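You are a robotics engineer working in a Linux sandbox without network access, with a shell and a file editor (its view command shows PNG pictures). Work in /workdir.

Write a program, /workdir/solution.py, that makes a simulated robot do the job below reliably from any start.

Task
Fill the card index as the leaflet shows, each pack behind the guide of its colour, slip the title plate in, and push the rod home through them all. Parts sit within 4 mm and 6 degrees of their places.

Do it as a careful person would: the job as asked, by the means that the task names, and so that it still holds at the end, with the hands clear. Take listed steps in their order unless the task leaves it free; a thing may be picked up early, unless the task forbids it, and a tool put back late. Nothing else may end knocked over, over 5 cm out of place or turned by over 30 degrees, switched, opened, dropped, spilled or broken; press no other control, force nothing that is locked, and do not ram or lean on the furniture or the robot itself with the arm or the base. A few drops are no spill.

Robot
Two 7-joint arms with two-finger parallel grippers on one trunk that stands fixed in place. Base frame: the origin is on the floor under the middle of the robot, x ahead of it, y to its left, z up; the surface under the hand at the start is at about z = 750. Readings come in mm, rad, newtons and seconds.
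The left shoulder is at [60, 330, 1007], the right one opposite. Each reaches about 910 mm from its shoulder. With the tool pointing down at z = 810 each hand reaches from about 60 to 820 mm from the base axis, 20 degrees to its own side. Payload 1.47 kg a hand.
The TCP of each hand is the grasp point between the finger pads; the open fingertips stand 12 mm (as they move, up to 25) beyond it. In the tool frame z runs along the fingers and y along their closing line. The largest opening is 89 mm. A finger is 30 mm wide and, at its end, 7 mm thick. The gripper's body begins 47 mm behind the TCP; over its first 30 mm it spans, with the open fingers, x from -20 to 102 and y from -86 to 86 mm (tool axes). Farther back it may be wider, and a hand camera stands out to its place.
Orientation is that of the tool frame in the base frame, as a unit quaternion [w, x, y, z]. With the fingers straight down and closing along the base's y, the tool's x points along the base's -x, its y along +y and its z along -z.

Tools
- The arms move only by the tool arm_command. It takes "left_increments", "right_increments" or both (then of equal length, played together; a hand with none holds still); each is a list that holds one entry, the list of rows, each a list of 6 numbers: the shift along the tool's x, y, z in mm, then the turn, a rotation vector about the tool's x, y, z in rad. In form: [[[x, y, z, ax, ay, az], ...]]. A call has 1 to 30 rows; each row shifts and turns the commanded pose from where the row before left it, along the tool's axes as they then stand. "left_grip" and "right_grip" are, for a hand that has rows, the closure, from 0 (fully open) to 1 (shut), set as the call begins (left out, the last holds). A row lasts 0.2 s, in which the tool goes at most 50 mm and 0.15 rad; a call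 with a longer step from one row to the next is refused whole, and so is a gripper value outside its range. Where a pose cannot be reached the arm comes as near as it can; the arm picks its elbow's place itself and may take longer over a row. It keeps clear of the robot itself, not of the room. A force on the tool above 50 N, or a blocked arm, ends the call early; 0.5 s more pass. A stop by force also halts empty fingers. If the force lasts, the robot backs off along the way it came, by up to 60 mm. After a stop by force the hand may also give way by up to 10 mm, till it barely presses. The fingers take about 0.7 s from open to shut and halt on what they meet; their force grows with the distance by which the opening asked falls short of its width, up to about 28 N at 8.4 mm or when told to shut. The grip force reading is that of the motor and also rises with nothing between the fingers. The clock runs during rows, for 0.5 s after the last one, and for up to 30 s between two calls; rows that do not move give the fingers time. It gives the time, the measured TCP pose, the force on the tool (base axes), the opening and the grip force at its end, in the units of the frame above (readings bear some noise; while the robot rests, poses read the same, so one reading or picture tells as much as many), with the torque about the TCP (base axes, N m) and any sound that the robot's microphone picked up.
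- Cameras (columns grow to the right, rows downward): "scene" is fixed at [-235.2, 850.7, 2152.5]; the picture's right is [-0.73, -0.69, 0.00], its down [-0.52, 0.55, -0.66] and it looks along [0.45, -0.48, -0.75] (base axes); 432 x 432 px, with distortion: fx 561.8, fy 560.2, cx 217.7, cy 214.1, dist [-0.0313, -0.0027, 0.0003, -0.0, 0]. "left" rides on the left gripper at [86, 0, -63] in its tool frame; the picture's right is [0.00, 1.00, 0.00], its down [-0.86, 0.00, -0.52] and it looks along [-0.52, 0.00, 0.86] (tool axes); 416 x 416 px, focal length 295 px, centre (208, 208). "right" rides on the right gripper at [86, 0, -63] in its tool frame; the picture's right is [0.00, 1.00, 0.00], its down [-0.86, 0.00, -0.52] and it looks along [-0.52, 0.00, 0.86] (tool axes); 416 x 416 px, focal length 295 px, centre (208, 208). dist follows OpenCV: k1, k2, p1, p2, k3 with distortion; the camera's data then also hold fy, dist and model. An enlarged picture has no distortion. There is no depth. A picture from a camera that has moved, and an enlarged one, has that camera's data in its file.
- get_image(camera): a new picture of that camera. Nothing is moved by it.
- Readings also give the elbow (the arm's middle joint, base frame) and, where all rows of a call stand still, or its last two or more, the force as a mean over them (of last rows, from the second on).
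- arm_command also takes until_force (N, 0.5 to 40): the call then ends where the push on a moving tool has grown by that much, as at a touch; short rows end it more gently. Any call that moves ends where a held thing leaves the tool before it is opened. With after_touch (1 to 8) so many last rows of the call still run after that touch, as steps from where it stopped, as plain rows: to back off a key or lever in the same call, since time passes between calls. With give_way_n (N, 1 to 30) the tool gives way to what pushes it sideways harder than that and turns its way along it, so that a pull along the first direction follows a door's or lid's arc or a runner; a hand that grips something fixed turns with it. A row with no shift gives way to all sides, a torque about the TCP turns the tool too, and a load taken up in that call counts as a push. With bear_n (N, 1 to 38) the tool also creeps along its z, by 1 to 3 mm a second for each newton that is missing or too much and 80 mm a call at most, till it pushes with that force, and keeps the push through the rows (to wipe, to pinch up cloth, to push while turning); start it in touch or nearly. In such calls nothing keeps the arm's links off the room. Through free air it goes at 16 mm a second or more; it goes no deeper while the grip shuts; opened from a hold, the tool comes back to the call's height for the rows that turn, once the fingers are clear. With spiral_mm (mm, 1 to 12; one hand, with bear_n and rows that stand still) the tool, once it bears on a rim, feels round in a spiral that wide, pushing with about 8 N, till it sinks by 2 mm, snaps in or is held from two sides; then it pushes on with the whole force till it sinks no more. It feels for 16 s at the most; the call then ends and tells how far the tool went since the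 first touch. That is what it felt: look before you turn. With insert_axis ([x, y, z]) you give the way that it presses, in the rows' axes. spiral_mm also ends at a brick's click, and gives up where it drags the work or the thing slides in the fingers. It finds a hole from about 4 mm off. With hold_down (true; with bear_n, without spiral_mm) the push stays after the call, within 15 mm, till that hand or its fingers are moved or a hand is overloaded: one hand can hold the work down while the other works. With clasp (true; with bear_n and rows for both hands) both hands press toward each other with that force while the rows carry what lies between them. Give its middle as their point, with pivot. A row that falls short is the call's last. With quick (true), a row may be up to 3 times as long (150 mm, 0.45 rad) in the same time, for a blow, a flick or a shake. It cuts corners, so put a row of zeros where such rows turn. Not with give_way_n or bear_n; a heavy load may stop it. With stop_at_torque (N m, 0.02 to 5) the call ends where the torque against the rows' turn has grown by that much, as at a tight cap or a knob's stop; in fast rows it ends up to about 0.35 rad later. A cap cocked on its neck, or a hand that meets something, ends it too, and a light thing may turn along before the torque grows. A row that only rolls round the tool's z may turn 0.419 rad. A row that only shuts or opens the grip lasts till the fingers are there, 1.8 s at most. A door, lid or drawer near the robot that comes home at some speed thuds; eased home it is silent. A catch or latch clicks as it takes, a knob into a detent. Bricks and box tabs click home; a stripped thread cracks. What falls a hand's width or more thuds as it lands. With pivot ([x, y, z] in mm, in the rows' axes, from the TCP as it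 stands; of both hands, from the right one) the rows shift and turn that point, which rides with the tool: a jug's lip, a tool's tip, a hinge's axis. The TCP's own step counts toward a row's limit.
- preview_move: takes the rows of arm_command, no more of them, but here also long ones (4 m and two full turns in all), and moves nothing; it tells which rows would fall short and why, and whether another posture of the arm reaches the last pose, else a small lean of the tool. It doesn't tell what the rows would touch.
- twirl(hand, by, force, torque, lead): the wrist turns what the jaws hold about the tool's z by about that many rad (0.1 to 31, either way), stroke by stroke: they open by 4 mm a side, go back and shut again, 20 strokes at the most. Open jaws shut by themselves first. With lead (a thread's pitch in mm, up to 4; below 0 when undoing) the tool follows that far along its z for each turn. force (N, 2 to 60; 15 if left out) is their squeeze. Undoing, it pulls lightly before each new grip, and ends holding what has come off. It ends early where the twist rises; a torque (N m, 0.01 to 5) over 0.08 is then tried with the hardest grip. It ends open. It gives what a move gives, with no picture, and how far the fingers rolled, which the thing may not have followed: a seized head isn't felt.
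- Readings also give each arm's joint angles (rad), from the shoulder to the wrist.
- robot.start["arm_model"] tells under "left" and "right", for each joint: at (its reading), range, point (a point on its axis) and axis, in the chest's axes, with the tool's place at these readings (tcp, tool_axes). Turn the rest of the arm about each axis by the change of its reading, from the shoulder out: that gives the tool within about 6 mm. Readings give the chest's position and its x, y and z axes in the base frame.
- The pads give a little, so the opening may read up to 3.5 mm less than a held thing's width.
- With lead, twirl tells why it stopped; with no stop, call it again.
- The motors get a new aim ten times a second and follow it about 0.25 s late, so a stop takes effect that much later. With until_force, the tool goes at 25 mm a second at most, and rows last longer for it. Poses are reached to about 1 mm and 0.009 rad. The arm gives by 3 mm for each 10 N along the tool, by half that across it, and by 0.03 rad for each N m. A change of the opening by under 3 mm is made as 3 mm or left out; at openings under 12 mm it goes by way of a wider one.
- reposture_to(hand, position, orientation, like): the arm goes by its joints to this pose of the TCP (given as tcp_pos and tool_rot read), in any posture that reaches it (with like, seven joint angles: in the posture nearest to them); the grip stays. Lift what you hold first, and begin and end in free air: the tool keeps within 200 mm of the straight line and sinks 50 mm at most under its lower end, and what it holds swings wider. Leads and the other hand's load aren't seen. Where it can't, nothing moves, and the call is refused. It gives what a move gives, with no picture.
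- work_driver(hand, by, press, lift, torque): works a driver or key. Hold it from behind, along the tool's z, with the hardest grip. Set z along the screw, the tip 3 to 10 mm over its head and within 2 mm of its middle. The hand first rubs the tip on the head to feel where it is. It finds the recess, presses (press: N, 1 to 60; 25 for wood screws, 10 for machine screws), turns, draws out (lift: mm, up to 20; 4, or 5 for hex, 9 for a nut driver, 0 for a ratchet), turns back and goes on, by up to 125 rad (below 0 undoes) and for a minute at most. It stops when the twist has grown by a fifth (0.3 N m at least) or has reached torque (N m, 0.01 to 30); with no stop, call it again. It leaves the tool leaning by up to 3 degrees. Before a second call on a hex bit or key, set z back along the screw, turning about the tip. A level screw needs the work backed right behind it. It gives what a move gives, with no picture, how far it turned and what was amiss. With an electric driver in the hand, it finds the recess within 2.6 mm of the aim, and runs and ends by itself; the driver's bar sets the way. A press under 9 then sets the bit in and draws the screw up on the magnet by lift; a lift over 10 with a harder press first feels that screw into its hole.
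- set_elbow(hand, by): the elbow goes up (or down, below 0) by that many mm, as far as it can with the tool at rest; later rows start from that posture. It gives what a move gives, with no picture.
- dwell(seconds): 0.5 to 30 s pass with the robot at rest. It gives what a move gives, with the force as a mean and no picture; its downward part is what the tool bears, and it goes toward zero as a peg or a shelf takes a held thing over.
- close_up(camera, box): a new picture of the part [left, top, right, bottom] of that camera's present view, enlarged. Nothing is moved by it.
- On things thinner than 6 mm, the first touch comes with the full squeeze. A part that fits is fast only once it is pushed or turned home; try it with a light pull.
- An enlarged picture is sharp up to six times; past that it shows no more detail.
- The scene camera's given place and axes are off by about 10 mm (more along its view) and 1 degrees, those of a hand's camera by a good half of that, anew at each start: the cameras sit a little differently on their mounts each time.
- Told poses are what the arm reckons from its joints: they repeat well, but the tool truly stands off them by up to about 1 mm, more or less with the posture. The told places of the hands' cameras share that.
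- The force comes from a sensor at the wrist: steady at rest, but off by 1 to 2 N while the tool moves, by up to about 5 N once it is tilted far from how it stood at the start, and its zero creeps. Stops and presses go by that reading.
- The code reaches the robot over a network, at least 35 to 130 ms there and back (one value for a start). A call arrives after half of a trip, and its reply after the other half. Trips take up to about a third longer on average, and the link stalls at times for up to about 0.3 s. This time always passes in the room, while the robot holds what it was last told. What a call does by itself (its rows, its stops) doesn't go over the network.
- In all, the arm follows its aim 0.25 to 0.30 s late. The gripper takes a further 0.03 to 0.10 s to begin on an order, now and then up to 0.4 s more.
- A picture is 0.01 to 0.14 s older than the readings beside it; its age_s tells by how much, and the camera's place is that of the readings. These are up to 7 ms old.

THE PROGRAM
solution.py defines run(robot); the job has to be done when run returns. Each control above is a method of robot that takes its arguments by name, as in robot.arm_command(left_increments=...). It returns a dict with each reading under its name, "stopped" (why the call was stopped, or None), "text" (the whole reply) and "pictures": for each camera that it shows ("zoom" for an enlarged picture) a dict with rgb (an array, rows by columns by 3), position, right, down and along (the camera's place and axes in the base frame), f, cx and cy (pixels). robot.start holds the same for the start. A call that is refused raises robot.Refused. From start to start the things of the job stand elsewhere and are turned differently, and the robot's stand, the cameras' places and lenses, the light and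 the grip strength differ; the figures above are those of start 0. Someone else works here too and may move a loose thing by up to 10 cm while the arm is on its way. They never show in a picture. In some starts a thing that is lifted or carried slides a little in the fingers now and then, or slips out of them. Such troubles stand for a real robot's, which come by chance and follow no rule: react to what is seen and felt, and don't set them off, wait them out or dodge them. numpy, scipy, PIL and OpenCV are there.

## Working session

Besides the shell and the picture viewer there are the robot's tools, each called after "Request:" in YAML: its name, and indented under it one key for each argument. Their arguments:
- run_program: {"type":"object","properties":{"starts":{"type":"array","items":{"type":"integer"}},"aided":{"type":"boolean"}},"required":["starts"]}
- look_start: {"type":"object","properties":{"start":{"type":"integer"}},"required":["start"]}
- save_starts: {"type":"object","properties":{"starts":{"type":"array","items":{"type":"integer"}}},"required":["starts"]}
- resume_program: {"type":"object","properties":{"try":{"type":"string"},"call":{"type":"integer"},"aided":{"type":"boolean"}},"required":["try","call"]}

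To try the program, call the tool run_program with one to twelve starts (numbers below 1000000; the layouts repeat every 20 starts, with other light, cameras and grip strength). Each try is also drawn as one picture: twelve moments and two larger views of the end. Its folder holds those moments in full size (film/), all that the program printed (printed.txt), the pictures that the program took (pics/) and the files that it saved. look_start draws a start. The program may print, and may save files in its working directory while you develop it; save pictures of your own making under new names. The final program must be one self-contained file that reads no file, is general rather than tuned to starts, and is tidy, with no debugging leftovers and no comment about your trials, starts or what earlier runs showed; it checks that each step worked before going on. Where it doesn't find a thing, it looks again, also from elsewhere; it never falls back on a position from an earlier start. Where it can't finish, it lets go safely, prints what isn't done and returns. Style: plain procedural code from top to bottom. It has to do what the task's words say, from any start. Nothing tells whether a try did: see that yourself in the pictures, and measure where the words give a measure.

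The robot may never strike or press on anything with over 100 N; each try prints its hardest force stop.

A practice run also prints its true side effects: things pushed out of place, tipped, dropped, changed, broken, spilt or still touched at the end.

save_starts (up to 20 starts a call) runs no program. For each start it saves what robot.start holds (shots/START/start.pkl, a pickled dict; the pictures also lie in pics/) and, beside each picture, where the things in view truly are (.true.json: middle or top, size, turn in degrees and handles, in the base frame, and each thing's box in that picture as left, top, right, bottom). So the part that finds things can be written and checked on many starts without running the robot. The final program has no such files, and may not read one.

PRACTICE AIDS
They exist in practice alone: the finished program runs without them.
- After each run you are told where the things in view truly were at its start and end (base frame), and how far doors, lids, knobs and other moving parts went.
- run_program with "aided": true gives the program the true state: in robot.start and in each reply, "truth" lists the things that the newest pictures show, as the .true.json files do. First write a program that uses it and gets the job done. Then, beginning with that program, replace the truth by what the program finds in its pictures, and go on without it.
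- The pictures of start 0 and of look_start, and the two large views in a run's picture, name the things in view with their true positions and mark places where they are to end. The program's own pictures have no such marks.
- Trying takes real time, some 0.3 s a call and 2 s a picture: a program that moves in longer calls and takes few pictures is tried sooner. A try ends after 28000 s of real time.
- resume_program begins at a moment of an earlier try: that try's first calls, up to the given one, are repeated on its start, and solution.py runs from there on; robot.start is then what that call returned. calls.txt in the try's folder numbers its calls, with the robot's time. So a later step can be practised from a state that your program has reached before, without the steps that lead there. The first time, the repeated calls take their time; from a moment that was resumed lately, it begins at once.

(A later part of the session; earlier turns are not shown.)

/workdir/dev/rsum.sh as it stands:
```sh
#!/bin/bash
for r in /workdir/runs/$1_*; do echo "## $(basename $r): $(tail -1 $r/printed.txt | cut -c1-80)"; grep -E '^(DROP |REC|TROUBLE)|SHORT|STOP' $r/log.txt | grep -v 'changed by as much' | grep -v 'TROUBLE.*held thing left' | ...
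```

Request:
run_program:
  starts: [213,214,215,216,217]

```text
start 213: the program ran to its end; ended at 1149 s after 738 calls; force stops 0; side effects: none; picture: runs/031_start213/film.png
truly, at the start (base frame, mm): index case middle [701.0, 67.0, 794.0], turned -54.0 degrees; index pack middle [553.0, 463.0, 795.0], turned 16.0 degrees; tab guide middle [643.0, -324.0, 805.0], turned 23.0 degrees; index pack middle [583.0, 359.0, 795.0], turned 16.0 degrees; tab guide middle [605.0, -236.0, 805.0], turned 23.0 degrees; index pack middle [533.0, 532.0, 795.0], turned 16.0 degrees; tab guide middle [655.0, -354.0, 805.0], turned 23.0 degrees; index pack middle [573.0, 394.0, 795.0], turned 16.0 degrees; tab guide middle [592.0, -207.0, 805.0], turned 23.0 degrees; index pack middle [543.0, 498.0, 795.0], turned 16.0 degrees; tab guide middle [630.0, -295.0, 805.0], turned 23.0 degrees; index pack middle [563.0, 428.0, 795.0], turned 16.0 degrees; tab guide middle [617.0, -265.0, 805.0], turned 23.0 degrees; back stop middle [809.0, 425.0, 785.0], turned 12.0 degrees; title plate middle [579.0, -177.0, 778.0], turned 23.0 degrees; brass rod middle [807.0, -212.0, 770.0], turned 33.0 degrees
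truly, at the end (base frame, mm): index case middle [581.0, 37.0, 794.0], turned -84.0 degrees; index pack middle [553.0, 463.0, 795.0], turned 16.0 degrees; tab guide middle [643.0, -324.0, 805.0], turned 23.0 degrees; index pack middle [583.0, 359.0, 795.0], turned 16.0 degrees; tab guide middle [605.0, -236.0, 805.0], turned 23.0 degrees; index pack middle [568.0, 35.0, 795.0], turned -84.0 degrees; tab guide middle [683.0, -80.0, 751.0], turned -7.0 degrees; index pack middle [596.0, 39.0, 795.0], turned -84.0 degrees; tab guide middle [582.0, 37.0, 805.0], turned -84.0 degrees; index pack middle [624.0, 42.0, 795.0], turned -84.0 degrees; tab guide middle [610.0, 40.0, 805.0], turned -84.0 degrees; index pack middle [652.0, 44.0, 795.0], turned -84.0 degrees; tab guide middle [638.0, 43.0, 805.0], turned -84.0 degrees; back stop middle [671.0, 46.0, 793.0], turned -84.0 degrees; title plate middle [579.0, -177.0, 778.0], turned 23.0 degrees; brass rod middle [807.0, -212.0, 770.0], turned 33.0 degrees
Trouble: the left hand did not get there (the held thing left the tool)
Trouble: the right hand did not get there (the held thing left the tool)
Trouble: the blue guide had to be drawn clear
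Trouble: the fingers missed the blue guide
Trouble: the fingers missed the blue guide
Trouble: the right hand did not get there (out of reach)
Trouble: the fingers missed the blue guide
Trouble: the fingers missed the blue guide
Trouble: the fingers missed the blue guide
Not done: blue guide, yellow pack, yellow guide, grey pack, grey guide, title plate, rod

start 214: the program ran to its end; ended at 1286 s after 846 calls; force stops 0; side effects: none; picture: runs/031_start214/film.png
truly, at the start (base frame, mm): index case middle [565.0, 36.0, 794.0], turned 134.0 degrees; index pack middle [474.0, 329.0, 795.0], turned -26.0 degrees; tab guide middle [484.0, -374.0, 805.0], turned -6.0 degrees; index pack middle [426.0, 233.0, 795.0], turned -26.0 degrees; tab guide middle [494.0, -279.0, 805.0], turned -6.0 degrees; index pack middle [506.0, 394.0, 795.0], turned -26.0 degrees; tab guide middle [481.0, -406.0, 805.0], turned -6.0 degrees; index pack middle [442.0, 265.0, 795.0], turned -26.0 degrees; tab guide middle [497.0, -247.0, 805.0], turned -6.0 degrees; index pack middle [490.0, 362.0, 795.0], turned -26.0 degrees; tab guide middle [487.0, -342.0, 805.0], turned -6.0 degrees; index pack middle [458.0, 297.0, 795.0], turned -26.0 degrees; tab guide middle [490.0, -310.0, 805.0], turned -6.0 degrees; back stop middle [686.0, 268.0, 785.0], turned -26.0 degrees; title plate middle [500.0, -215.0, 778.0], turned -6.0 degrees; brass rod middle [626.0, -307.0, 770.0], turned 18.0 degrees
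truly, at the end (base frame, mm): index case middle [521.0, 27.0, 794.0], turned -76.0 degrees; index pack middle [474.0, 329.0, 795.0], turned -26.0 degrees; tab guide middle [484.0, -374.0, 805.0], turned -6.0 degrees; index pack middle [481.0, 17.0, 795.0], turned -77.0 degrees; tab guide middle [664.0, -64.0, 751.0], turned -8.0 degrees; index pack middle [508.0, 24.0, 795.0], turned -77.0 degrees; tab guide middle [494.0, 21.0, 805.0], turned -77.0 degrees; index pack middle [536.0, 30.0, 795.0], turned -77.0 degrees; tab guide middle [522.0, 26.0, 805.0], turned -76.0 degrees; index pack middle [563.0, 36.0, 795.0], turned -77.0 degrees; tab guide middle [550.0, 32.0, 805.0], turned -77.0 degrees; index pack middle [590.0, 42.0, 795.0], turned -77.0 degrees; tab guide middle [577.0, 39.0, 805.0], turned -77.0 degrees; back stop middle [610.0, 47.0, 793.0], turned -77.0 degrees; title plate middle [501.0, -215.0, 778.0], turned -6.0 degrees; brass rod middle [626.0, -307.0, 770.0], turned 18.0 degrees
Trouble: the left hand did not get there (the held thing left the tool)
Trouble: the left hand did not get there (stopped in row 4 (left hand): the held thing left the tool; the commanded pose is now the measured one)
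Trouble: the right hand did not get there (the held thing left the tool)
Trouble: the yellow guide had to be drawn clear
Trouble: the yellow guide had to be drawn clear
Trouble: the fingers missed the yellow guide
Trouble: the fingers missed the yellow guide
Trouble: the fingers missed the yellow guide
Trouble: the right hand did not get there (out of reach)
Trouble: the right hand did not get there (out of reach)
Not done: yellow guide, grey pack, grey guide, title plate, rod

start 215: the program ran to its end; ended at 2090 s after 1389 calls; force stops 0; side effects: index rod on the floor; picture: runs/031_start215/film.png
truly, at the start (base frame, mm): index case middle [589.0, 75.0, 794.0], turned 59.0 degrees; index pack middle [463.0, 397.0, 795.0], turned -21.0 degrees; tab guide middle [493.0, -255.0, 805.0], turned -21.0 degrees; index pack middle [425.0, 296.0, 795.0], turned -21.0 degrees; tab guide middle [527.0, -166.0, 805.0], turned -21.0 degrees; index pack middle [489.0, 465.0, 795.0], turned -21.0 degrees; tab guide middle [481.0, -285.0, 805.0], turned -21.0 degrees; index pack middle [438.0, 330.0, 795.0], turned -21.0 degrees; tab guide middle [539.0, -136.0, 805.0], turned -21.0 degrees; index pack middle [476.0, 431.0, 795.0], turned -21.0 degrees; tab guide middle [504.0, -226.0, 805.0], turned -21.0 degrees; index pack middle [450.0, 364.0, 795.0], turned -21.0 degrees; tab guide middle [516.0, -196.0, 805.0], turned -21.0 degrees; back stop middle [710.0, 279.0, 785.0], turned -16.0 degrees; title plate middle [550.0, -106.0, 778.0], turned -21.0 degrees; brass rod middle [676.0, -326.0, 770.0], turned 12.0 degrees
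truly, at the end (base frame, mm): index case middle [522.0, 39.0, 794.0], turned -89.0 degrees; index pack middle [453.0, 38.0, 795.0], turned -89.0 degrees; tab guide middle [439.0, 39.0, 805.0], turned -89.0 degrees; index pack middle [481.0, 39.0, 795.0], turned -89.0 degrees; tab guide middle [467.0, 39.0, 805.0], turned -89.0 degrees; index pack middle [508.0, 38.0, 795.0], turned -89.0 degrees; tab guide middle [494.0, 39.0, 805.0], turned -89.0 degrees; index pack middle [537.0, 40.0, 795.0], turned -89.0 degrees; tab guide middle [523.0, 40.0, 805.0], turned -89.0 degrees; index pack middle [564.0, 40.0, 795.0], turned -89.0 degrees; tab guide middle [551.0, 40.0, 805.0], turned -89.0 degrees; index pack middle [593.0, 40.0, 795.0], turned -89.0 degrees; tab guide middle [579.0, 40.0, 805.0], turned -89.0 degrees; back stop middle [612.0, 40.0, 793.0], turned -89.0 degrees; title plate middle [417.0, 38.0, 819.0], turned -89.0 degrees; brass rod middle [120.0, -310.0, 6.0], turned 119.0 degrees
Trouble: the left hand did not get there (the held thing left the tool)
Trouble: the right hand did not get there (the held thing left the tool)
Trouble: the right hand did not get there (stopped in row 10 (right hand): the held thing left the tool; the commanded pose is now the measured one)
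Trouble: the green guide had to be drawn clear
Trouble: the green guide had to be drawn clear
Trouble: the green guide had to be drawn clear
Trouble: the right hand did not get there (the held thing left the tool)
Trouble: the title plate slipped from the fingers
Trouble: the right hand did not get there (the held thing left the tool)
Trouble: the rod is nowhere to be seen
Trouble: the rod is nowhere to be seen
Trouble: the rod is nowhere to be seen
Trouble: the rod is nowhere to be seen
Trouble: the rod is nowhere to be seen
Trouble: the rod is nowhere to be seen
Trouble: the rod is nowhere to be seen
Not done: rod

start 216: the program ran to its end; ended at 1019 s after 614 calls; force stops 0; side effects: none; picture: runs/031_start216/film.png
truly, at the start (base frame, mm): index case middle [522.0, 62.0, 794.0], turned -4.0 degrees; index pack middle [521.0, 416.0, 795.0], turned 4.0 degrees; tab guide middle [427.0, -314.0, 805.0], turned 4.0 degrees; index pack middle [529.0, 309.0, 795.0], turned 4.0 degrees; tab guide middle [420.0, -218.0, 805.0], turned 4.0 degrees; index pack middle [516.0, 488.0, 795.0], turned 4.0 degrees; tab guide middle [430.0, -345.0, 805.0], turned 4.0 degrees; index pack middle [526.0, 345.0, 795.0], turned 4.0 degrees; tab guide middle [418.0, -186.0, 805.0], turned 4.0 degrees; index pack middle [518.0, 452.0, 795.0], turned 4.0 degrees; tab guide middle [425.0, -282.0, 805.0], turned 4.0 degrees; index pack middle [524.0, 381.0, 795.0], turned 4.0 degrees; tab guide middle [423.0, -250.0, 805.0], turned 4.0 degrees; back stop middle [697.0, 244.0, 785.0], turned -37.0 degrees; title plate middle [416.0, -154.0, 778.0], turned 4.0 degrees; brass rod middle [703.0, -324.0, 770.0], turned 16.0 degrees
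truly, at the end (base frame, mm): index case middle [485.0, -16.0, 794.0], turned -90.0 degrees; index pack middle [521.0, 416.0, 795.0], turned 4.0 degrees; tab guide middle [427.0, -313.0, 805.0], turned 4.0 degrees; index pack middle [529.0, 309.0, 795.0], turned 4.0 degrees; tab guide middle [421.0, -218.0, 805.0], turned 4.0 degrees; index pack middle [516.0, 488.0, 795.0], turned 4.0 degrees; tab guide middle [429.0, -345.0, 805.0], turned 4.0 degrees; index pack middle [500.0, -15.0, 795.0], turned -90.0 degrees; tab guide middle [473.0, -17.0, 815.0], turned -58.0 degrees; index pack middle [528.0, -14.0, 795.0], turned -90.0 degrees; tab guide middle [514.0, -15.0, 805.0], turned -90.0 degrees; index pack middle [556.0, -14.0, 795.0], turned -90.0 degrees; tab guide middle [542.0, -14.0, 805.0], turned -90.0 degrees; back stop middle [576.0, -14.0, 793.0], turned -90.0 degrees; title plate middle [416.0, -154.0, 778.0], turned 4.0 degrees; brass rod middle [703.0, -324.0, 770.0], turned 16.0 degrees
Trouble: the left hand did not get there (the held thing left the tool)
Trouble: the right hand did not get there (the held thing left the tool)
Trouble: the pink guide had to be drawn clear
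Trouble: the pink guide had to be drawn clear
Trouble: the pink guide had to be drawn clear
Trouble: the pink guide had to be drawn clear
Trouble: the fingers met something at the pink guide
Trouble: the fingers met something at the pink guide
Trouble: the fingers met something at the pink guide
Not done: pink guide, blue pack, blue guide, yellow pack, yellow guide, grey pack, grey guide, title plate, rod

start 217: the program ran to its end; ended at 1551 s after 1014 calls; force stops 0; side effects: none; picture: runs/031_start217/film.png
truly, at the start (base frame, mm): index case middle [699.0, 99.0, 794.0], turned 88.0 degrees; index pack middle [564.0, 379.0, 795.0], turned 7.0 degrees; tab guide middle [625.0, -312.0, 805.0], turned 1.0 degrees; index pack middle [577.0, 272.0, 795.0], turned 7.0 degrees; tab guide middle [624.0, -216.0, 805.0], turned 1.0 degrees; index pack middle [555.0, 451.0, 795.0], turned 7.0 degrees; tab guide middle [625.0, -344.0, 805.0], turned 1.0 degrees; index pack middle [573.0, 308.0, 795.0], turned 7.0 degrees; tab guide middle [623.0, -184.0, 805.0], turned 1.0 degrees; index pack middle [560.0, 415.0, 795.0], turned 7.0 degrees; tab guide middle [625.0, -280.0, 805.0], turned 1.0 degrees; index pack middle [569.0, 344.0, 795.0], turned 7.0 degrees; tab guide middle [624.0, -248.0, 805.0], turned 1.0 degrees; back stop middle [735.0, 352.0, 785.0], turned 34.0 degrees; title plate middle [623.0, -152.0, 778.0], turned 1.0 degrees; brass rod middle [778.0, -158.0, 770.0], turned 7.0 degrees
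truly, at the end (base frame, mm): index case middle [584.0, 23.0, 794.0], turned -90.0 degrees; index pack middle [515.0, 23.0, 795.0], turned -90.0 degrees; tab guide middle [501.0, 23.0, 805.0], turned -90.0 degrees; index pack middle [543.0, 23.0, 795.0], turned -90.0 degrees; tab guide middle [529.0, 23.0, 805.0], turned -90.0 degrees; index pack middle [571.0, 23.0, 795.0], turned -90.0 degrees; tab guide middle [557.0, 23.0, 805.0], turned -90.0 degrees; index pack middle [599.0, 23.0, 795.0], turned -90.0 degrees; tab guide middle [585.0, 23.0, 805.0], turned -90.0 degrees; index pack middle [627.0, 23.0, 795.0], turned -90.0 degrees; tab guide middle [613.0, 23.0, 805.0], turned -90.0 degrees; index pack middle [655.0, 24.0, 795.0], turned -90.0 degrees; tab guide middle [641.0, 23.0, 805.0], turned -90.0 degrees; back stop middle [675.0, 23.0, 793.0], turned -90.0 degrees; title plate middle [549.0, -74.0, 751.0], turned -15.0 degrees; brass rod middle [778.0, -158.0, 770.0], turned 7.0 degrees
Trouble: the left hand did not get there (the held thing left the tool)
Trouble: the right hand did not get there (the held thing left the tool)
Trouble: the right hand did not get there (the held thing left the tool)
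Trouble: the green guide had to be drawn clear
Trouble: the green guide had to be drawn clear
Trouble: the green guide had to be drawn clear
Trouble: the green guide had to be drawn clear
Trouble: the right hand did not get there (the held thing left the tool)
Trouble: there is no room to take the title plate
Trouble: there is no room to take the title plate
Trouble: there is no room to take the title plate
Trouble: there is no room to take the title plate
Trouble: there is no room to take the title plate
Trouble: there is no room to take the title plate
Trouble: there is no room to take the title plate
Not done: title plate, rod
```

```bash
cd /workdir && dev/rsum.sh 031 150
```

```text
## 031_start213: Not done: blue guide, yellow pack, yellow guide, grey pack, grey guide, title pl
DROP case at [483.1 23.1 785.2 0.1 -0.3 -89.8] in case 
DROP blue guide at [ 606.7 -155.1 869.8 -0.1 -0.2 -36.9] in case [177.9 125.3 119. -0.2 -0.2 52.9]
REC seek blue guide [ 609. -133.9 751.4 -90.0 -0.0 -5.0] in case [157.7 127.5 1.2 -90. -0.1 84.8] cpu 6
REC plan None
TROUBLE 722.8 call 456 the blue guide had to be drawn clear
REC seek blue guide [ 665.5 -133.7 750.3 -89.1 0.1 -4.9] in case [157.5 184.5 0.1 -89.0 0.2 85.2] cpu 6
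REC plan ('right', 'w77.5 at [38. 2. 39.] dir [-0. 1. -0.] cam [ 1. 0. -0.]', 89)
TROUBLE 785.7 call 500 the fingers missed the blue guide
 SHORT right [ 705. -99.7 987.6 -179.4 0.0 -5.2] goal [ 705.7 -98.3 1000. -179.4 0.1 -5.0] other [ 449.8 354.1 1100.2 -179.8 -9.8 0.1] ['right hand ou
REC seek blue guide [ 668.9 -134.4 750.1 -89.4 0.0 -3.6 ] in case [170.2 180.0 0.1 -89.4 0.1 83.2] cpu 6
REC plan ('right', 'w77.5 at [38. 2. 39.] dir [ 0. 1. -0.] cam [-1. 0. -0.]', 89)
TROUBLE 853.9 call 546 the fingers missed the blue guide
 SHORT right [706.8 -98.8 987.5 178.9 0.3 176.3] goal [ 707.8 -97.9 1000. 179.2 0.2 176.3] other [ 450. 361.6 1100.1 -179.8 -9.8 0.1] ['right hand out
REC seek blue guide [ 672.9 -125.6 751.1 -90.3 0.0 -2.5] in case [172.2 176.9 0.9 -90.2 0.0 81.3] cpu 6
REC plan ('right', 'w77.5 at [38. 2. 39.] dir [-0. 1. -0.] cam [ 1. 0. -0.]', 89)
 STOP 922.0 stopped in row 2 (right hand): the held thing left the tool; the commanded pose is now the measured one
 SHORT right [ 716.2 -88.7 791.7 -179.7 -0.5 -2.5] goal [712.0 -88.9 779.6 179.8 0.0 -2.5] other [ 450.1 368.4 1100.4 -179.8 -9.8 0.1] ["right joints 
TROUBLE 924.8 call 593 the right hand did not get there (out of reach)
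 SHORT right [ 714.6 -88.6 956.2 -179.7 -0.6 -2.5] goal [ 716.2 -88.7 1000. -179.7 -0.5 -2.5] other [ 450.1 368.3 1100.4 -179.8 -9.8 0.1] ['right hand
REC seek blue guide [ 673.6 -127.6 750.8 -89.8 0.1 -3.8] in case [174.3 177.1 1.1 -89.8 0.2 79.9] cpu 5
REC plan ('right', 'w77.5 at [38. 2. 39.] dir [-0. 1. -0.] cam [ 1. 0. -0.]', np.float64(84.5))
TROUBLE 991.3 call 639 the fingers missed the blue guide
 SHORT right [ 711.6 -91.7 958.4 -179.7 0.1 -4.0] goal [ 712.8 -92.0 1000. -179.8 0.1 -3.9] other [ 450.1 368.4 1100.4 -179.8 -9.8 0.1] ['right hand o
REC seek blue guide [ 676.3 -121.0 750.7 -89.4 0.1 -4.6] in case [168.2 180.4 0.7 -89.4 0.2 79.1] cpu 6
REC plan ('right', 'w77.5 at [38. 2. 39.] dir [ 0. 1. -0.] cam [-1. 0. -0.]', 89)
TROUBLE 1063.7 call 685 the fingers missed the blue guide
 SHORT right [714.9 -85. 945.5 179.5 0.3 175.4] goal [ 716.0 -84.9 1000. 179.5 0.1 175.4] other [ 450.1 368.3 1100.3 -179.8 -9.8 0.1] ['right hand out
REC seek blue guide [ 677.8 -119.6 750.7 -89.9 0.1 -4.7] in case [166.9 182.2 0.8 -90. 0.1 79.1 ] cpu 6
REC plan ('right', 'w77.5 at [38. 2. 39.] dir [ 0. 1. -0.] cam [-1. 0. -0.]', np.float64(84.5))
TROUBLE 1141.0 call 734 the fingers missed the blue guide
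 SHORT right [716.7 -84.7 938.7 179.6 0.1 175.5] goal [ 717.5 -83.8 1000. 179.7 0.1 175.3] other [ 450. 368.3 1100.4 -179.8 -9.8 0.1] ['right hand out
## 031_start214: Not done: yellow guide, grey pack, grey guide, title plate, rod
DROP case at [ 456.5 72.0 785.0 0.3 0.1 -133.6] in case 
 STOP 472.6 stopped in row 4 (left hand): the held thing left the tool; the commanded pose is now the measured one
REC seek pink pack [440.4 265.8 758.0 0.1 -0.0 -26.4] in case [-266.4 19.3 8.3 0.2 -0.0 63.5] cpu 6
REC plan ('left', 'w12.0 at [-12. 0. 62.] dir [-0. 0. -1.] cam [ 1. -0. -0.]', np.float64(19.0))
DROP yellow guide at [ 488.6 -181.2 869.6 -0.0 -0.1 -36.8] in case [181.1 67.3 119.5 -0.1 -0.0 53.1]
REC seek yellow guide [ 493.2 -172.0 750.3 -89.3 0.2 -17.2] in case [172.2 71.0 -0.1 -89.3 0.1 72.4] cpu 6
REC plan None
TROUBLE 888.6 call 578 the yellow guide had to be drawn clear
REC seek yellow guide [ 553.1 -172.0 750.2 -89.5 0.1 -17.3] in case [172.0 131.3 -0.3 -89.4 0.1 72.5] cpu 6
REC plan None
TROUBLE 954.0 call 618 the yellow guide had to be drawn clear
REC seek yellow guide [ 616.9 -172.0 750.1 -89.4 0.2 -16.8] in case [172.6 195.2 0.1 -89.3 0.1 73.0] cpu 5
REC plan ('right', 'w77.5 at [38. 2. 39.] dir [-0. 1. -0.] cam [ 1. 0. -0.]', 89)
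TROUBLE 1016.7 call 662 the fingers missed the yellow guide
REC seek yellow guide [ 623.4 -163.0 750.1 -89.4 0.3 -17.1] in case [174.0 193.6 0.0 -89.3 0.3 69.9] cpu 6
REC plan ('right', 'w77.5 at [38. 2. 39.] dir [-0. 1. -0.] cam [ 1. 0. -0.]', 89)
TROUBLE 1082.3 call 707 the fingers missed the yellow guide
REC seek yellow guide [ 635.7 -141.9 750.4 -89.5 0.2 -13.9] in case [165.7 198.6 1.0 -89.5 0.1 69.9] cpu 6
REC plan ('right', 'w77.5 at [38. 2. 39.] dir [-0. 1. -0.] cam [ 1. 0. -0.]', 89)
TROUBLE 1148.2 call 752 the fingers missed the yellow guide
REC seek yellow guide [ 642.4 -136.5 749.8 -89.4 0.3 -12.4] in case [172.3 197.4 0.2 -89.4 0.3 68.4] cpu 5
REC plan ('right', 'w77.5 at [38. 2. 39.] dir [-0. 1. -0.] cam [ 1. 0. -0.]', 89)
 STOP 1210.2 stopped in row 1 (right hand): the held thing left the tool; the commanded pose is now the measured one
 SHORT right [ 691.8 -109.1 791.8 -179.3 -0.6 -12.9] goal [ 686.4 -107.0 779.7 -179.5 0.0 -12.4] other [ 450. 349.7 1100. 180. -9.9 0. ] ["right joint
TROUBLE 1213.1 call 797 the right hand did not get there (out of reach)
REC seek yellow guide [ 652.7 -117.1 751.0 -90.2 0.2 -9.1] in case [168.3 200.6 1.2 -90.2 0.2 68.2] cpu 6
REC plan ('right', 'w77.5 at [19. 2. 39.] dir [-0. 1. -0.] cam [ 1. 0. -0.]', 89)
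 STOP 1276.7 stopped in row 2 (right hand): the held thing left the tool; the commanded pose is now the measured one
 SHORT right [ 679.8 -81. 787. -179.8 -0.5 -9.2] goal [676.8 -82.2 779.7 179.9 0.0 -9.1] other [ 449.9 356.7 1099.8 180. -9.9 0. ] ["right joints allo
TROUBLE 1280.5 call 843 the right hand did not get there (out of reach)
## 031_start215: Not done: rod
DROP case at [612.1 25.5 784.6 0.3 0.1 39.6] in case 
DROP green guide at [533.2 -45.4 871.3 0.1 0.0 -66.7] in case [ 84.8 113.6 120.1 0.1 0.1 22.9]
REC seek green guide [545.1 -60.5 790.2 0.1 15.4 -63.9] in case [ 99.9 125.5 40.1 0.1 15.4 25.8] cpu 6
REC plan ('right', 'w2.4 at [22. 0. 82.] dir [-0. 0. -1.] cam [ 1. -0. -0.]', np.float64(16.4))
 STOP 495.0 stopped in row 10 (right hand): the held thing left the tool; the commanded pose is now the measured one
REC seek green guide [614.7 -38.4 750.4 67.8 0.1 -17.6] in case [ 78.3 195.4 0.6 67.9 0.1 71.8] cpu 6
REC plan None
 SHORT right [674.1 -72.1 784.6 179.9 0.2 -90. ] goal [674.1 -72.1 797.5 179.8 0.3 -90. ] other [ 450.2 369.2 1100.2 179.9 -10.2 0.2] ["right joints a
TROUBLE 563.1 call 345 the green guide had to be drawn clear
REC seek green guide [635.4 -43.9 751.0 69.5 0.1 -20.2] in case [ 84.5 215.9 0.8 69.6 0.2 69.1] cpu 6
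REC plan None
 SHORT right [ 693.1 -77.5 777.4 -179.9 0.4 -90.1] goal [692.7 -77.6 796.3 179.9 0.4 -90.3] other [ 450.1 369.3 1100.3 179.9 -10.2 0.2] ["right joints
TROUBLE 631.0 call 385 the green guide had to be drawn clear
REC seek green guide [677.5 -39.9 751.6 90.3 0.1 -19.8 ] in case [ 81.1 258.2 1.7 90.4 0.1 69.5] cpu 6
REC plan None
 SHORT right [732.3 -77.1 851.4 180. 0. -90.4] goal [ 734. -76.8 1000. 180. 0. -90.4] other [ 450.2 369.3 1100.2 179.9 -10.2 0.2] ['right hand out of 
TROUBLE 701.4 call 426 the green guide had to be drawn clear
REC seek green guide [734.5 -39.7 751.0 89.6 0.1 -21.1] in case [ 81.3 315.4 0.7 89.7 0.2 68.2] cpu 6
REC plan ('right', 'w77.5 at [-19. -2. 39.] dir [-0. -1. -0.] cam [ 1. -0. 0.]', np.float64(84.5))
REC hand w2.4 at [22. 0. 82.] dir [-0. 0. -1.] cam [ 1. -0. -0.] [481.3 -33.2 958.7 45. 20. 180. ]
DROP pink guide at [523.6 37.3 867.4 0.1 -0.9 -89.3] in case [ 2.0 104.4 117.0 0.1 -1.0 -0.2]
REC seek pink guide [523.0 38.0 787. 0.8 -7.8 -89.5] in case [ 1.5 103.8 36.8 0.8 -7.8 -0.1] cpu 6
REC plan ('left', 'w2.4 at [ 8. 0. 82.] dir [-0. 0. -1.] cam [ 1. -0. -0.]', np.float64(16.4))
DROP title plate at [417.5 37.9 857.9 -0.1 -0.0 -88.8] in case [ -0.5 -1.8 107.3 -0.1 -0.1 0. ]
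TROUBLE 1390.4 call 890 the title plate slipped from the fingers
REC seek title plate [417.6 38.1 799.3 0.5 0.0 -88.7] in case [-0.4 -1.6 48.7 0.5 0.1 0.4] cpu 5
DROP rod at [ 452.6 -199.4 884.5 0.0 0.1 11.9] in case [237.6 30.2 133.6 0.0 0.1 101.1]
TROUBLE 1546.0 call 1003 the rod is nowhere to be seen
TROUBLE 1635.1 call 1067 the rod is nowhere to be seen
TROUBLE 1723.6 call 1131 the rod is nowhere to be seen
TROUBLE 1813.3 call 1195 the rod is nowhere to be seen
TROUBLE 1904.0 call 1259 the rod is nowhere to be seen
TROUBLE 1993.9 call 1323 the rod is nowhere to be seen
TROUBLE 2083.8 call 1387 the rod is nowhere to be seen
## 031_start216: Not done: pink guide, blue pack, blue guide, yellow pack, yellow guide, grey pac
DROP case at [427.2 19.6 785.5 0.1 -0.3 -84.1] in case 
DROP pink guide at [504.6 -31.2 868.4 -0.1 -0.2 -74.3] in case [ 29.0 85.0 118.3 -0.1 -0.2 16.1]
REC seek pink guide [488.5 -29.9 788.4 -49.1 -27. -60.3] in case [ 28.4 69.2 38.5 -49.1 -26.9 30.5] cpu 6
REC plan None
 SHORT right [472.6 54.4 807.4 179.9 0.0 -90. ] goal [473.8 55.1 842.3 179.7 0.0 -90. ] other [ 450.2 327.7 1100.5 179.9 -9.9 0.1] ["right joints allo
TROUBLE 626.2 call 376 the pink guide had to be drawn clear
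REC seek pink guide [478.7 -9.9 789.7 -53.4 -26.7 -66.2] in case [ 8.5 59.1 39.8 -53.3 -26.7 24.6] cpu 6
REC plan None
 SHORT left [466.7 -48.5 825.7 179.8 0. -89.8] goal [468.1 -48.7 842.7 179.8 0. -89.8] other [ 450. -332.1 1099.9 179.8 -10.1 0.0] ["left joints allow
TROUBLE 690.5 call 413 the pink guide had to be drawn clear
REC seek pink guide [475.5 -16.8 789.4 -53.6 -26.8 -63.9] in case [ 15.4 55.9 39.5 -53.6 -26.8 26.9] cpu 6
REC plan None
 SHORT left [463. -55.1 825.8 180. -0.1 -89.8] goal [463.9 -54.6 841.6 180. -0.1 -89.8] other [ 450. -332.2 1100.1 179.8 -10.1 0.0] ["left joints allo
TROUBLE 757.3 call 450 the pink guide had to be drawn clear
REC seek pink guide [471.5 -25.9 789.5 -53.7 -27.0 -61.6] in case [ 24.6 52.2 39.6 -53.7 -27.0 29.2] cpu 6
REC plan None
 SHORT right [ 459.4 -59.4 821.9 -179.5 0.2 -89.8] goal [459.2 -62.5 840.9 180. -0.1 -89.8] other [ 449.7 327.8 1099.6 179.7 -10.1 -0.1 ] ["right join
TROUBLE 821.7 call 487 the pink guide had to be drawn clear
REC seek pink guide [457.6 -54.6 789.5 -53.4 -27.5 -56.4] in case [ 53.6 38.7 39.6 -53.4 -27.5 34.4] cpu 6
REC plan ('right', 'w77.5 at [38. 8. 39.] dir [-0.4 0.9 -0. ] cam [ 0.9 0.4 -0. ]', np.float64(84.5))
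TROUBLE 887.6 call 529 the fingers met something at the pink guide
REC seek pink guide [458. -54.9 790.1 -53.6 -27.4 -56.9 ] in case [ 53.9 39.1 40.2 -53.6 -27.4 34.0] cpu 6
REC plan ('right', 'w2.4 at [41. 0. 27.] dir [-0.9 0. -0.3] cam [-0.3 0. 0.9]', np.float64(16.4))
TROUBLE 950.8 call 571 the fingers met something at the pink guide
REC seek pink guide [447.9 -48.6 790.6 -54.7 -26.7 -57.7] in case [ 47.7 28.9 40.7 -54.7 -26.7 33.1] cpu 5
REC plan ('right', 'w77.5 at [38. 8. 39.] dir [-0.4 0.9 -0. ] cam [ 0.9 0.4 -0. ]', np.float64(84.5))
TROUBLE 1013.6 call 611 the fingers met something at the pink guide
## 031_start217: Not done: title plate, rod
DROP case at [619.8 -58.7 785.9 -0.0 0.0 18.8 ] in case 
DROP orange guide at [632.4 -37.3 870.9 -0.0 0.1 -67. ] in case [ 61. 150.9 120.3 -0.0 0.1 23. ]
REC seek orange guide [625.5 -83.3 777.7 -90.4 29.9 -91.6] in case [106.8 144.6 27.4 -90.5 30.0 -1.6 ] cpu 6
REC plan ('right', 'w77.5 at [-19. 8. 39.] dir [ 0. 1. -0.] cam [-1. 0. -0.]', 89)
REC hand w2.4 at [38. 0. 82.] dir [-0. 0. -1.] cam [ 1. -0. -0.] [481.3 -33.2 958.7 -45. -20. 0. ]
DROP green guide at [614.0 -47.8 870.2 0.1 0.2 -67.3] in case [ 71.6 132.7 119.9 0.0 0.2 22.6]
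REC seek green guide [582.7 -64.2 754.5 72.4 4.1 14.6] in case [ 88.2 100.8 4.8 72.3 4.1 104.4] cpu 7
REC plan None
 SHORT right [522.8 -99. 790.5 179.9 0.4 -90. ] goal [523.4 -99.2 797.3 179.9 0.4 -90. ] other [ 450.1 353.6 1099.9 180. -10.1 0. ] ["right joints all
TROUBLE 608.4 call 379 the green guide had to be drawn clear
REC seek green guide [533.4 -63.7 750.4 72.0 0.0 27.0] in case [ 87.8 51.9 0.4 72.1 -0.0 116.8 ] cpu 6
REC plan None
 SHORT right [ 489.4 -132.2 777.2 -180. 0. -90.3] goal [ 488.7 -131.8 793.5 179.9 -0.0 -90.3] other [ 449.7 354.2 1100.1 180. -10.1 0. ] ["right joint
TROUBLE 673.8 call 419 the green guide had to be drawn clear
REC seek green guide [510.3 -76.1 751.2 90.3 0.1 47.3] in case [100.4 28.8 2.0 90.2 0.1 137.1] cpu 6
REC plan None
TROUBLE 739.8 call 459 the green guide had to be drawn clear
REC seek green guide [ 464.6 -131.8 749.7 89.2 0.2 77.7] in case [156.2 -17.3 0.3 89.2 0.2 167.5] cpu 6
REC plan None
TROUBLE 805.1 call 499 the green guide had to be drawn clear
REC seek green guide [ 465.5 -188.6 751.0 90.3 0.0 80.3] in case [213.1 -16.4 1.5 90.4 0.0 170.2 ] cpu 6
REC plan ('right', 'w77.5 at [-38. -2. 39.] dir [-0. -1. -0.] cam [ 1. -0. 0.]', 89)
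REC hand w2.4 at [22. 0. 82.] dir [-0. 0. -1.] cam [ 1. -0. -0.] [481.3 -33.2 958.7 45. 20. 180. ]
DROP title plate at [527.5 -34.7 869.6 0.0 -0.2 -59.3] in case [ 58.1 45.2 119.2 -0.0 -0.1 30.4 ]
REC seek title plate [544.4 -92.8 750.4 -88.3 0.0 -14.7] in case [116.1 62.2 0.5 -88.4 -0.0 74.8 ] cpu 17
REC plan None
TROUBLE 1545.0 call 1012 there is no room to take the title plate
REC plan None
TROUBLE 1545.0 call 1012 there is no room to take the title plate
REC plan None
TROUBLE 1545.0 call 1012 there is no room to take the title plate
REC plan None
TROUBLE 1545.0 call 1012 there is no room to take the title plate
REC plan None
TROUBLE 1545.0 call 1012 there is no room to take the title plate
REC plan None
TROUBLE 1545.0 call 1012 there is no room to take the title plate
REC plan None
TROUBLE 1545.0 call 1012 there is no room to take the title plate
```

```bash
cd /workdir && wc -l src/*.py && cat src/a_geom.py src/b_shapes.py
```

```text
   69 src/a_geom.py
  144 src/b_shapes.py
  201 src/c_fit.py
  198 src/d_arms.py
  122 src/e_things.py
  154 src/f_survey.py
  129 src/f_tfallen.py
  166 src/f_uregrip.py
  101 src/g_case.py
  163 src/h_cards.py
  123 src/i_rod.py
   32 src/j_run.py
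 1602 total
"""Fills the card index: back stop, six packs with their guides, title plate, rod.

Lengths are in mm and angles in degrees unless said otherwise. A pose is a 4 x 4 matrix in
the base frame. Every thing has its own frame: x across it, y from its front to its back, z up.
"""
from itertools import product
from types import SimpleNamespace

import cv2
import numpy as np
from scipy.ndimage import gaussian_filter1d
from scipy.optimize import least_squares, linear_sum_assignment
from scipy.spatial.transform import Rotation

# ---------------------------------------------------------------- poses

X, Y, Z = np.eye(3)


def turn(axis, degrees):
    return Rotation.from_rotvec(np.radians(degrees) * axis).as_matrix()


def pose(place=(0, 0, 0), axes=np.eye(3)):
    T = np.eye(4)
    T[:3, :3], T[:3, 3] = axes, place
    return T


def inverse(T):
    return pose(-T[:3, :3].T @ T[:3, 3], T[:3, :3].T)


def apply(T, points):
    return np.asarray(points, float) @ T[:3, :3].T + T[:3, 3]


def shifted(T, by):
    return pose(T[:3, 3] + by, T[:3, :3])


def nudged(T, step):
    """T moved by three shifts and three turns in its own axes."""
    return T @ pose(step[:3], Rotation.from_rotvec(step[3:]).as_matrix())


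def between(A, B):
    """The step that nudges A to B."""
    D = inverse(A) @ B
    return np.r_[D[:3, 3], Rotation.from_matrix(D[:3, :3]).as_rotvec()]


def apart(A, B):
    """Distance (mm) and angle (degrees) between two poses."""
    step = between(A, B)
    return np.linalg.norm(step[:3]), np.degrees(np.linalg.norm(step[3:]))


def yaw_of(T):
    return np.degrees(np.arctan2(T[1, 0], T[0, 0]))


def wrap(degrees):
    return (degrees + 180) % 360 - 180


def spread(x, y, z, about_x, about_y, about_z):
    """An uncertainty in mm and degrees along a thing's own axes."""
    return np.r_[x, y, z, np.radians([about_x, about_y, about_z])]


# ---------------------------------------------------------------- shapes

def block(x0, x1, y0, y1, z0, z1):
    return np.sort([[x0, y0, z0], [x1, y1, z1]], axis=0).astype(float)


def both_sides(x0, x1, y0, y1, z0, z1):
    return [block(x0, x1, y0, y1, z0, z1), block(-x0, -x1, y0, y1, z0, z1)]


def inside(blocks, points):
    points = points[:, None]
    return ((points > blocks[:, 0]) & (points < blocks[:, 1])).all(2).any(1)


def stroke(start, end, radius=0.0, step=3.0):
    """Rows of point, direction and radius along an edge; a radius makes it a round bar's outline."""
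    start, end = np.array(start, float), np.array(end, float)
    length = np.linalg.norm(end - start)
    count = max(1, round(length / step))
    points = start + np.outer((np.arange(count) + 0.5) / count, end - start)
    return np.c_[points, np.tile(np.r_[(end - start) / length, radius], (count, 1))]


def creases(blocks, axes=(0, 1, 2), step=3.0):
    """The edges of a solid that is made of blocks."""
    blocks, edges = np.array(blocks), []
    for corners in blocks:
        for a in axes:
            e, f, g = np.roll(np.eye(3), -a, axis=0)
            for i, j in np.ndindex(2, 2):
                foot = corners[i] * f + corners[j] * g
                edge = stroke(foot + corners[0] * e, foot + corners[1] * e, step=step)
                filled = sum(inside(blocks, edge[:, :3] + u * f + v * g) * 1
                             for u in (-0.1, 0.1) for v in (-0.1, 0.1))
                edges.append(edge[filled % 2 == 1])
    return np.vstack(edges)


def bar(y0, y1, radius, step=3.0):
    return np.vstack([stroke((0, y0, 0), (0, y1, 0), r, step) for r in (radius, -radius)])


def ring(y, radius, z=0.0):
    rim = [turn(Y, angle) @ (radius, y, 0) + z * Z for angle in range(0, 361, 18)]
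    return np.vstack([stroke(start, end) for start, end in zip(rim, rim[1:])])


def shape_of(blocks, *edges):
    return SimpleNamespace(blocks=np.array(blocks), edges=np.vstack(edges or [creases(blocks)]))


def bounds(shape):
    return np.array([shape.blocks[:, 0].min(0), shape.blocks[:, 1].max(0)])


def core(shape, count, skin=0.15):
    """Points scattered through the inside of a shape."""
    random, sizes = np.random.default_rng(0), shape.blocks[:, 1] - shape.blocks[:, 0]
    chosen = random.choice(len(sizes), count, p=sizes.prod(1) / sizes.prod(1).sum())
    return shape.blocks[chosen, 0] + random.uniform(skin, 1 - skin, (count, 3)) * sizes[chosen]


def slab(width, thickness, height):
    return block(-width / 2, width / 2, -thickness / 2, thickness / 2, 0, height)


def case_shape():
    walls = [block(-61.4, 61.4, 0, 12, 0, 87.8), block(-61.4, 61.4, 201.4, 213.4, 0, 59.8),
             block(-53.6, 53.6, 12, 201.4, 0, 8.3), *both_sides(53.6, 61.4, 12, 201.4, 0, 51.6)]
    ribs = [rib for y in np.r_[12.2 + 28 * np.arange(7), 21.4 + 28 * np.arange(6)]
            for rib in both_sides(48, 53.6, y, y + 6, 8.3, 46.5)]
    holder = [block(-34, 34, -5.8, 0, 45, 49), *both_sides(31, 34, -5.8, 0, 49, 76),
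              *both_sides(26, 31, -5.8, -3.4, 49, 74)]
    rib_edges = creases(ribs, axes=[2], step=6)
    return shape_of(walls + ribs + holder, creases(walls), creases(holder),
                    rib_edges[abs(rib_edges[:, 0]) < 50])


def guide_shape(tab):
    body = slab(105, 2.4, 77.5)
    return shape_of([body, block(tab - 14, tab + 14, -1.2, 1.2, 77.5, 94)])


def stand_shape(half_length, slots, slot_width):
    sides = [slot[1, 3] + side * slot_width / 2 for slot in slots for side in (-1, 1)]
    ends = np.reshape([-half_length, *sides, half_length], (-1, 2))
    return shape_of([block(-58, 58, -half_length, half_length, 0, 8), *[block(-58, 58, *y, 8, 26) for y in ends]])


def rod_shape():
    return shape_of([block(-1.7, 1.7, -95, 117.5, -1.7, 1.7), block(-6.3, 6.3, -117.2, -100, -6.3, 6.3)],
                    bar(-94, 113, 2.4), bar(-115.5, -102, 9, step=1.5), bar(-99, -95, 6, step=1.5),
                    ring(-115.5, 9), ring(-102, 9), ring(-117.5, 7))


def joined(*members):
    """One shape from several, each given with its pose in the whole."""
    blocks = [np.sort(apply(T, shape.blocks), axis=1) for shape, T in members]
    edges = [np.c_[apply(T, shape.edges[:, :3]), shape.edges[:, 3:6] @ T[:3, :3].T, shape.edges[:, 6]]
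             for shape, T in members]
    return shape_of(np.vstack(blocks), *edges)


def fingertip(opening):
    """How far the fingers end beyond the TCP."""
    return 25 - 13 * (opening / 89) ** 2


def hand_shape(opening, margin=0.0, whole=True):
    """Pads, fingers and their links; if whole, also the body, the camera and the wrist."""
    inner, tip = max(opening, 0) / 2, fingertip(opening) + margin
    fingers = [block(-half - margin, half + margin, side * inner, side * (inner + thick + margin), tip - far, tip - near)
               for half, thick, near, far in ((15, 7, 0, 7), (15, 14, 7, 45), (12, 30, 45, 58), (10, 50, 58, 90))
               for side in (1, -1)]
    body = [block(-35, 35, -54, 54, -170, -43), block(-56, 110, -18, 18, -125, -60), block(-55, 55, -55, 55, -280, -170)]
    return SimpleNamespace(blocks=np.array(fingers + body * whole))


def gap(shape, T, solids):
    """The least gap between a shape and the solids, each a pair of shape and pose; below 0 if they overlap."""
    gaps = []
    for other, S in solids:
        A, B = T[:3, :3].T, S[:3, :3].T
        axes = np.vstack([A, B, np.cross(A[:, None], B).reshape(9, 3) + 1e-9])
        axes /= np.linalg.norm(axes, axis=1, keepdims=True)
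        offsets = (apply(T, shape.blocks.mean(1))[:, None] - apply(S, other.blocks.mean(1))) @ axes.T
        spans = (np.ptp(shape.blocks, axis=1) @ abs(A @ axes.T))[:, None] + np.ptp(other.blocks, axis=1) @ abs(B @ axes.T)
        gaps.append((abs(offsets) - spans / 2).max(2).min())
    return min(gaps)


RACK_SLOTS = [pose((0, 36 * k - 90, 8)) for k in range(6)]
SORTER_SLOTS = [pose((0, 32 * k - 96, 8)) for k in range(7)]
CASE = case_shape()
RACK = stand_shape(110, RACK_SLOTS, 13.5)
SORTER = stand_shape(116, SORTER_SLOTS, 3.4)
PACK = shape_of([slab(105, 12, 74)])
STOP = shape_of([slab(105, 14, 70)])
PLATE = shape_of([slab(60, 2.4, 40)])
ROD = rod_shape()
CRADLE = shape_of([block(-15, 15, -90, 90, 0, 6), *both_sides(3, 15, -86, -74, 6, 23), *both_sides(3, 15, 74, 86, 6, 23)])
```

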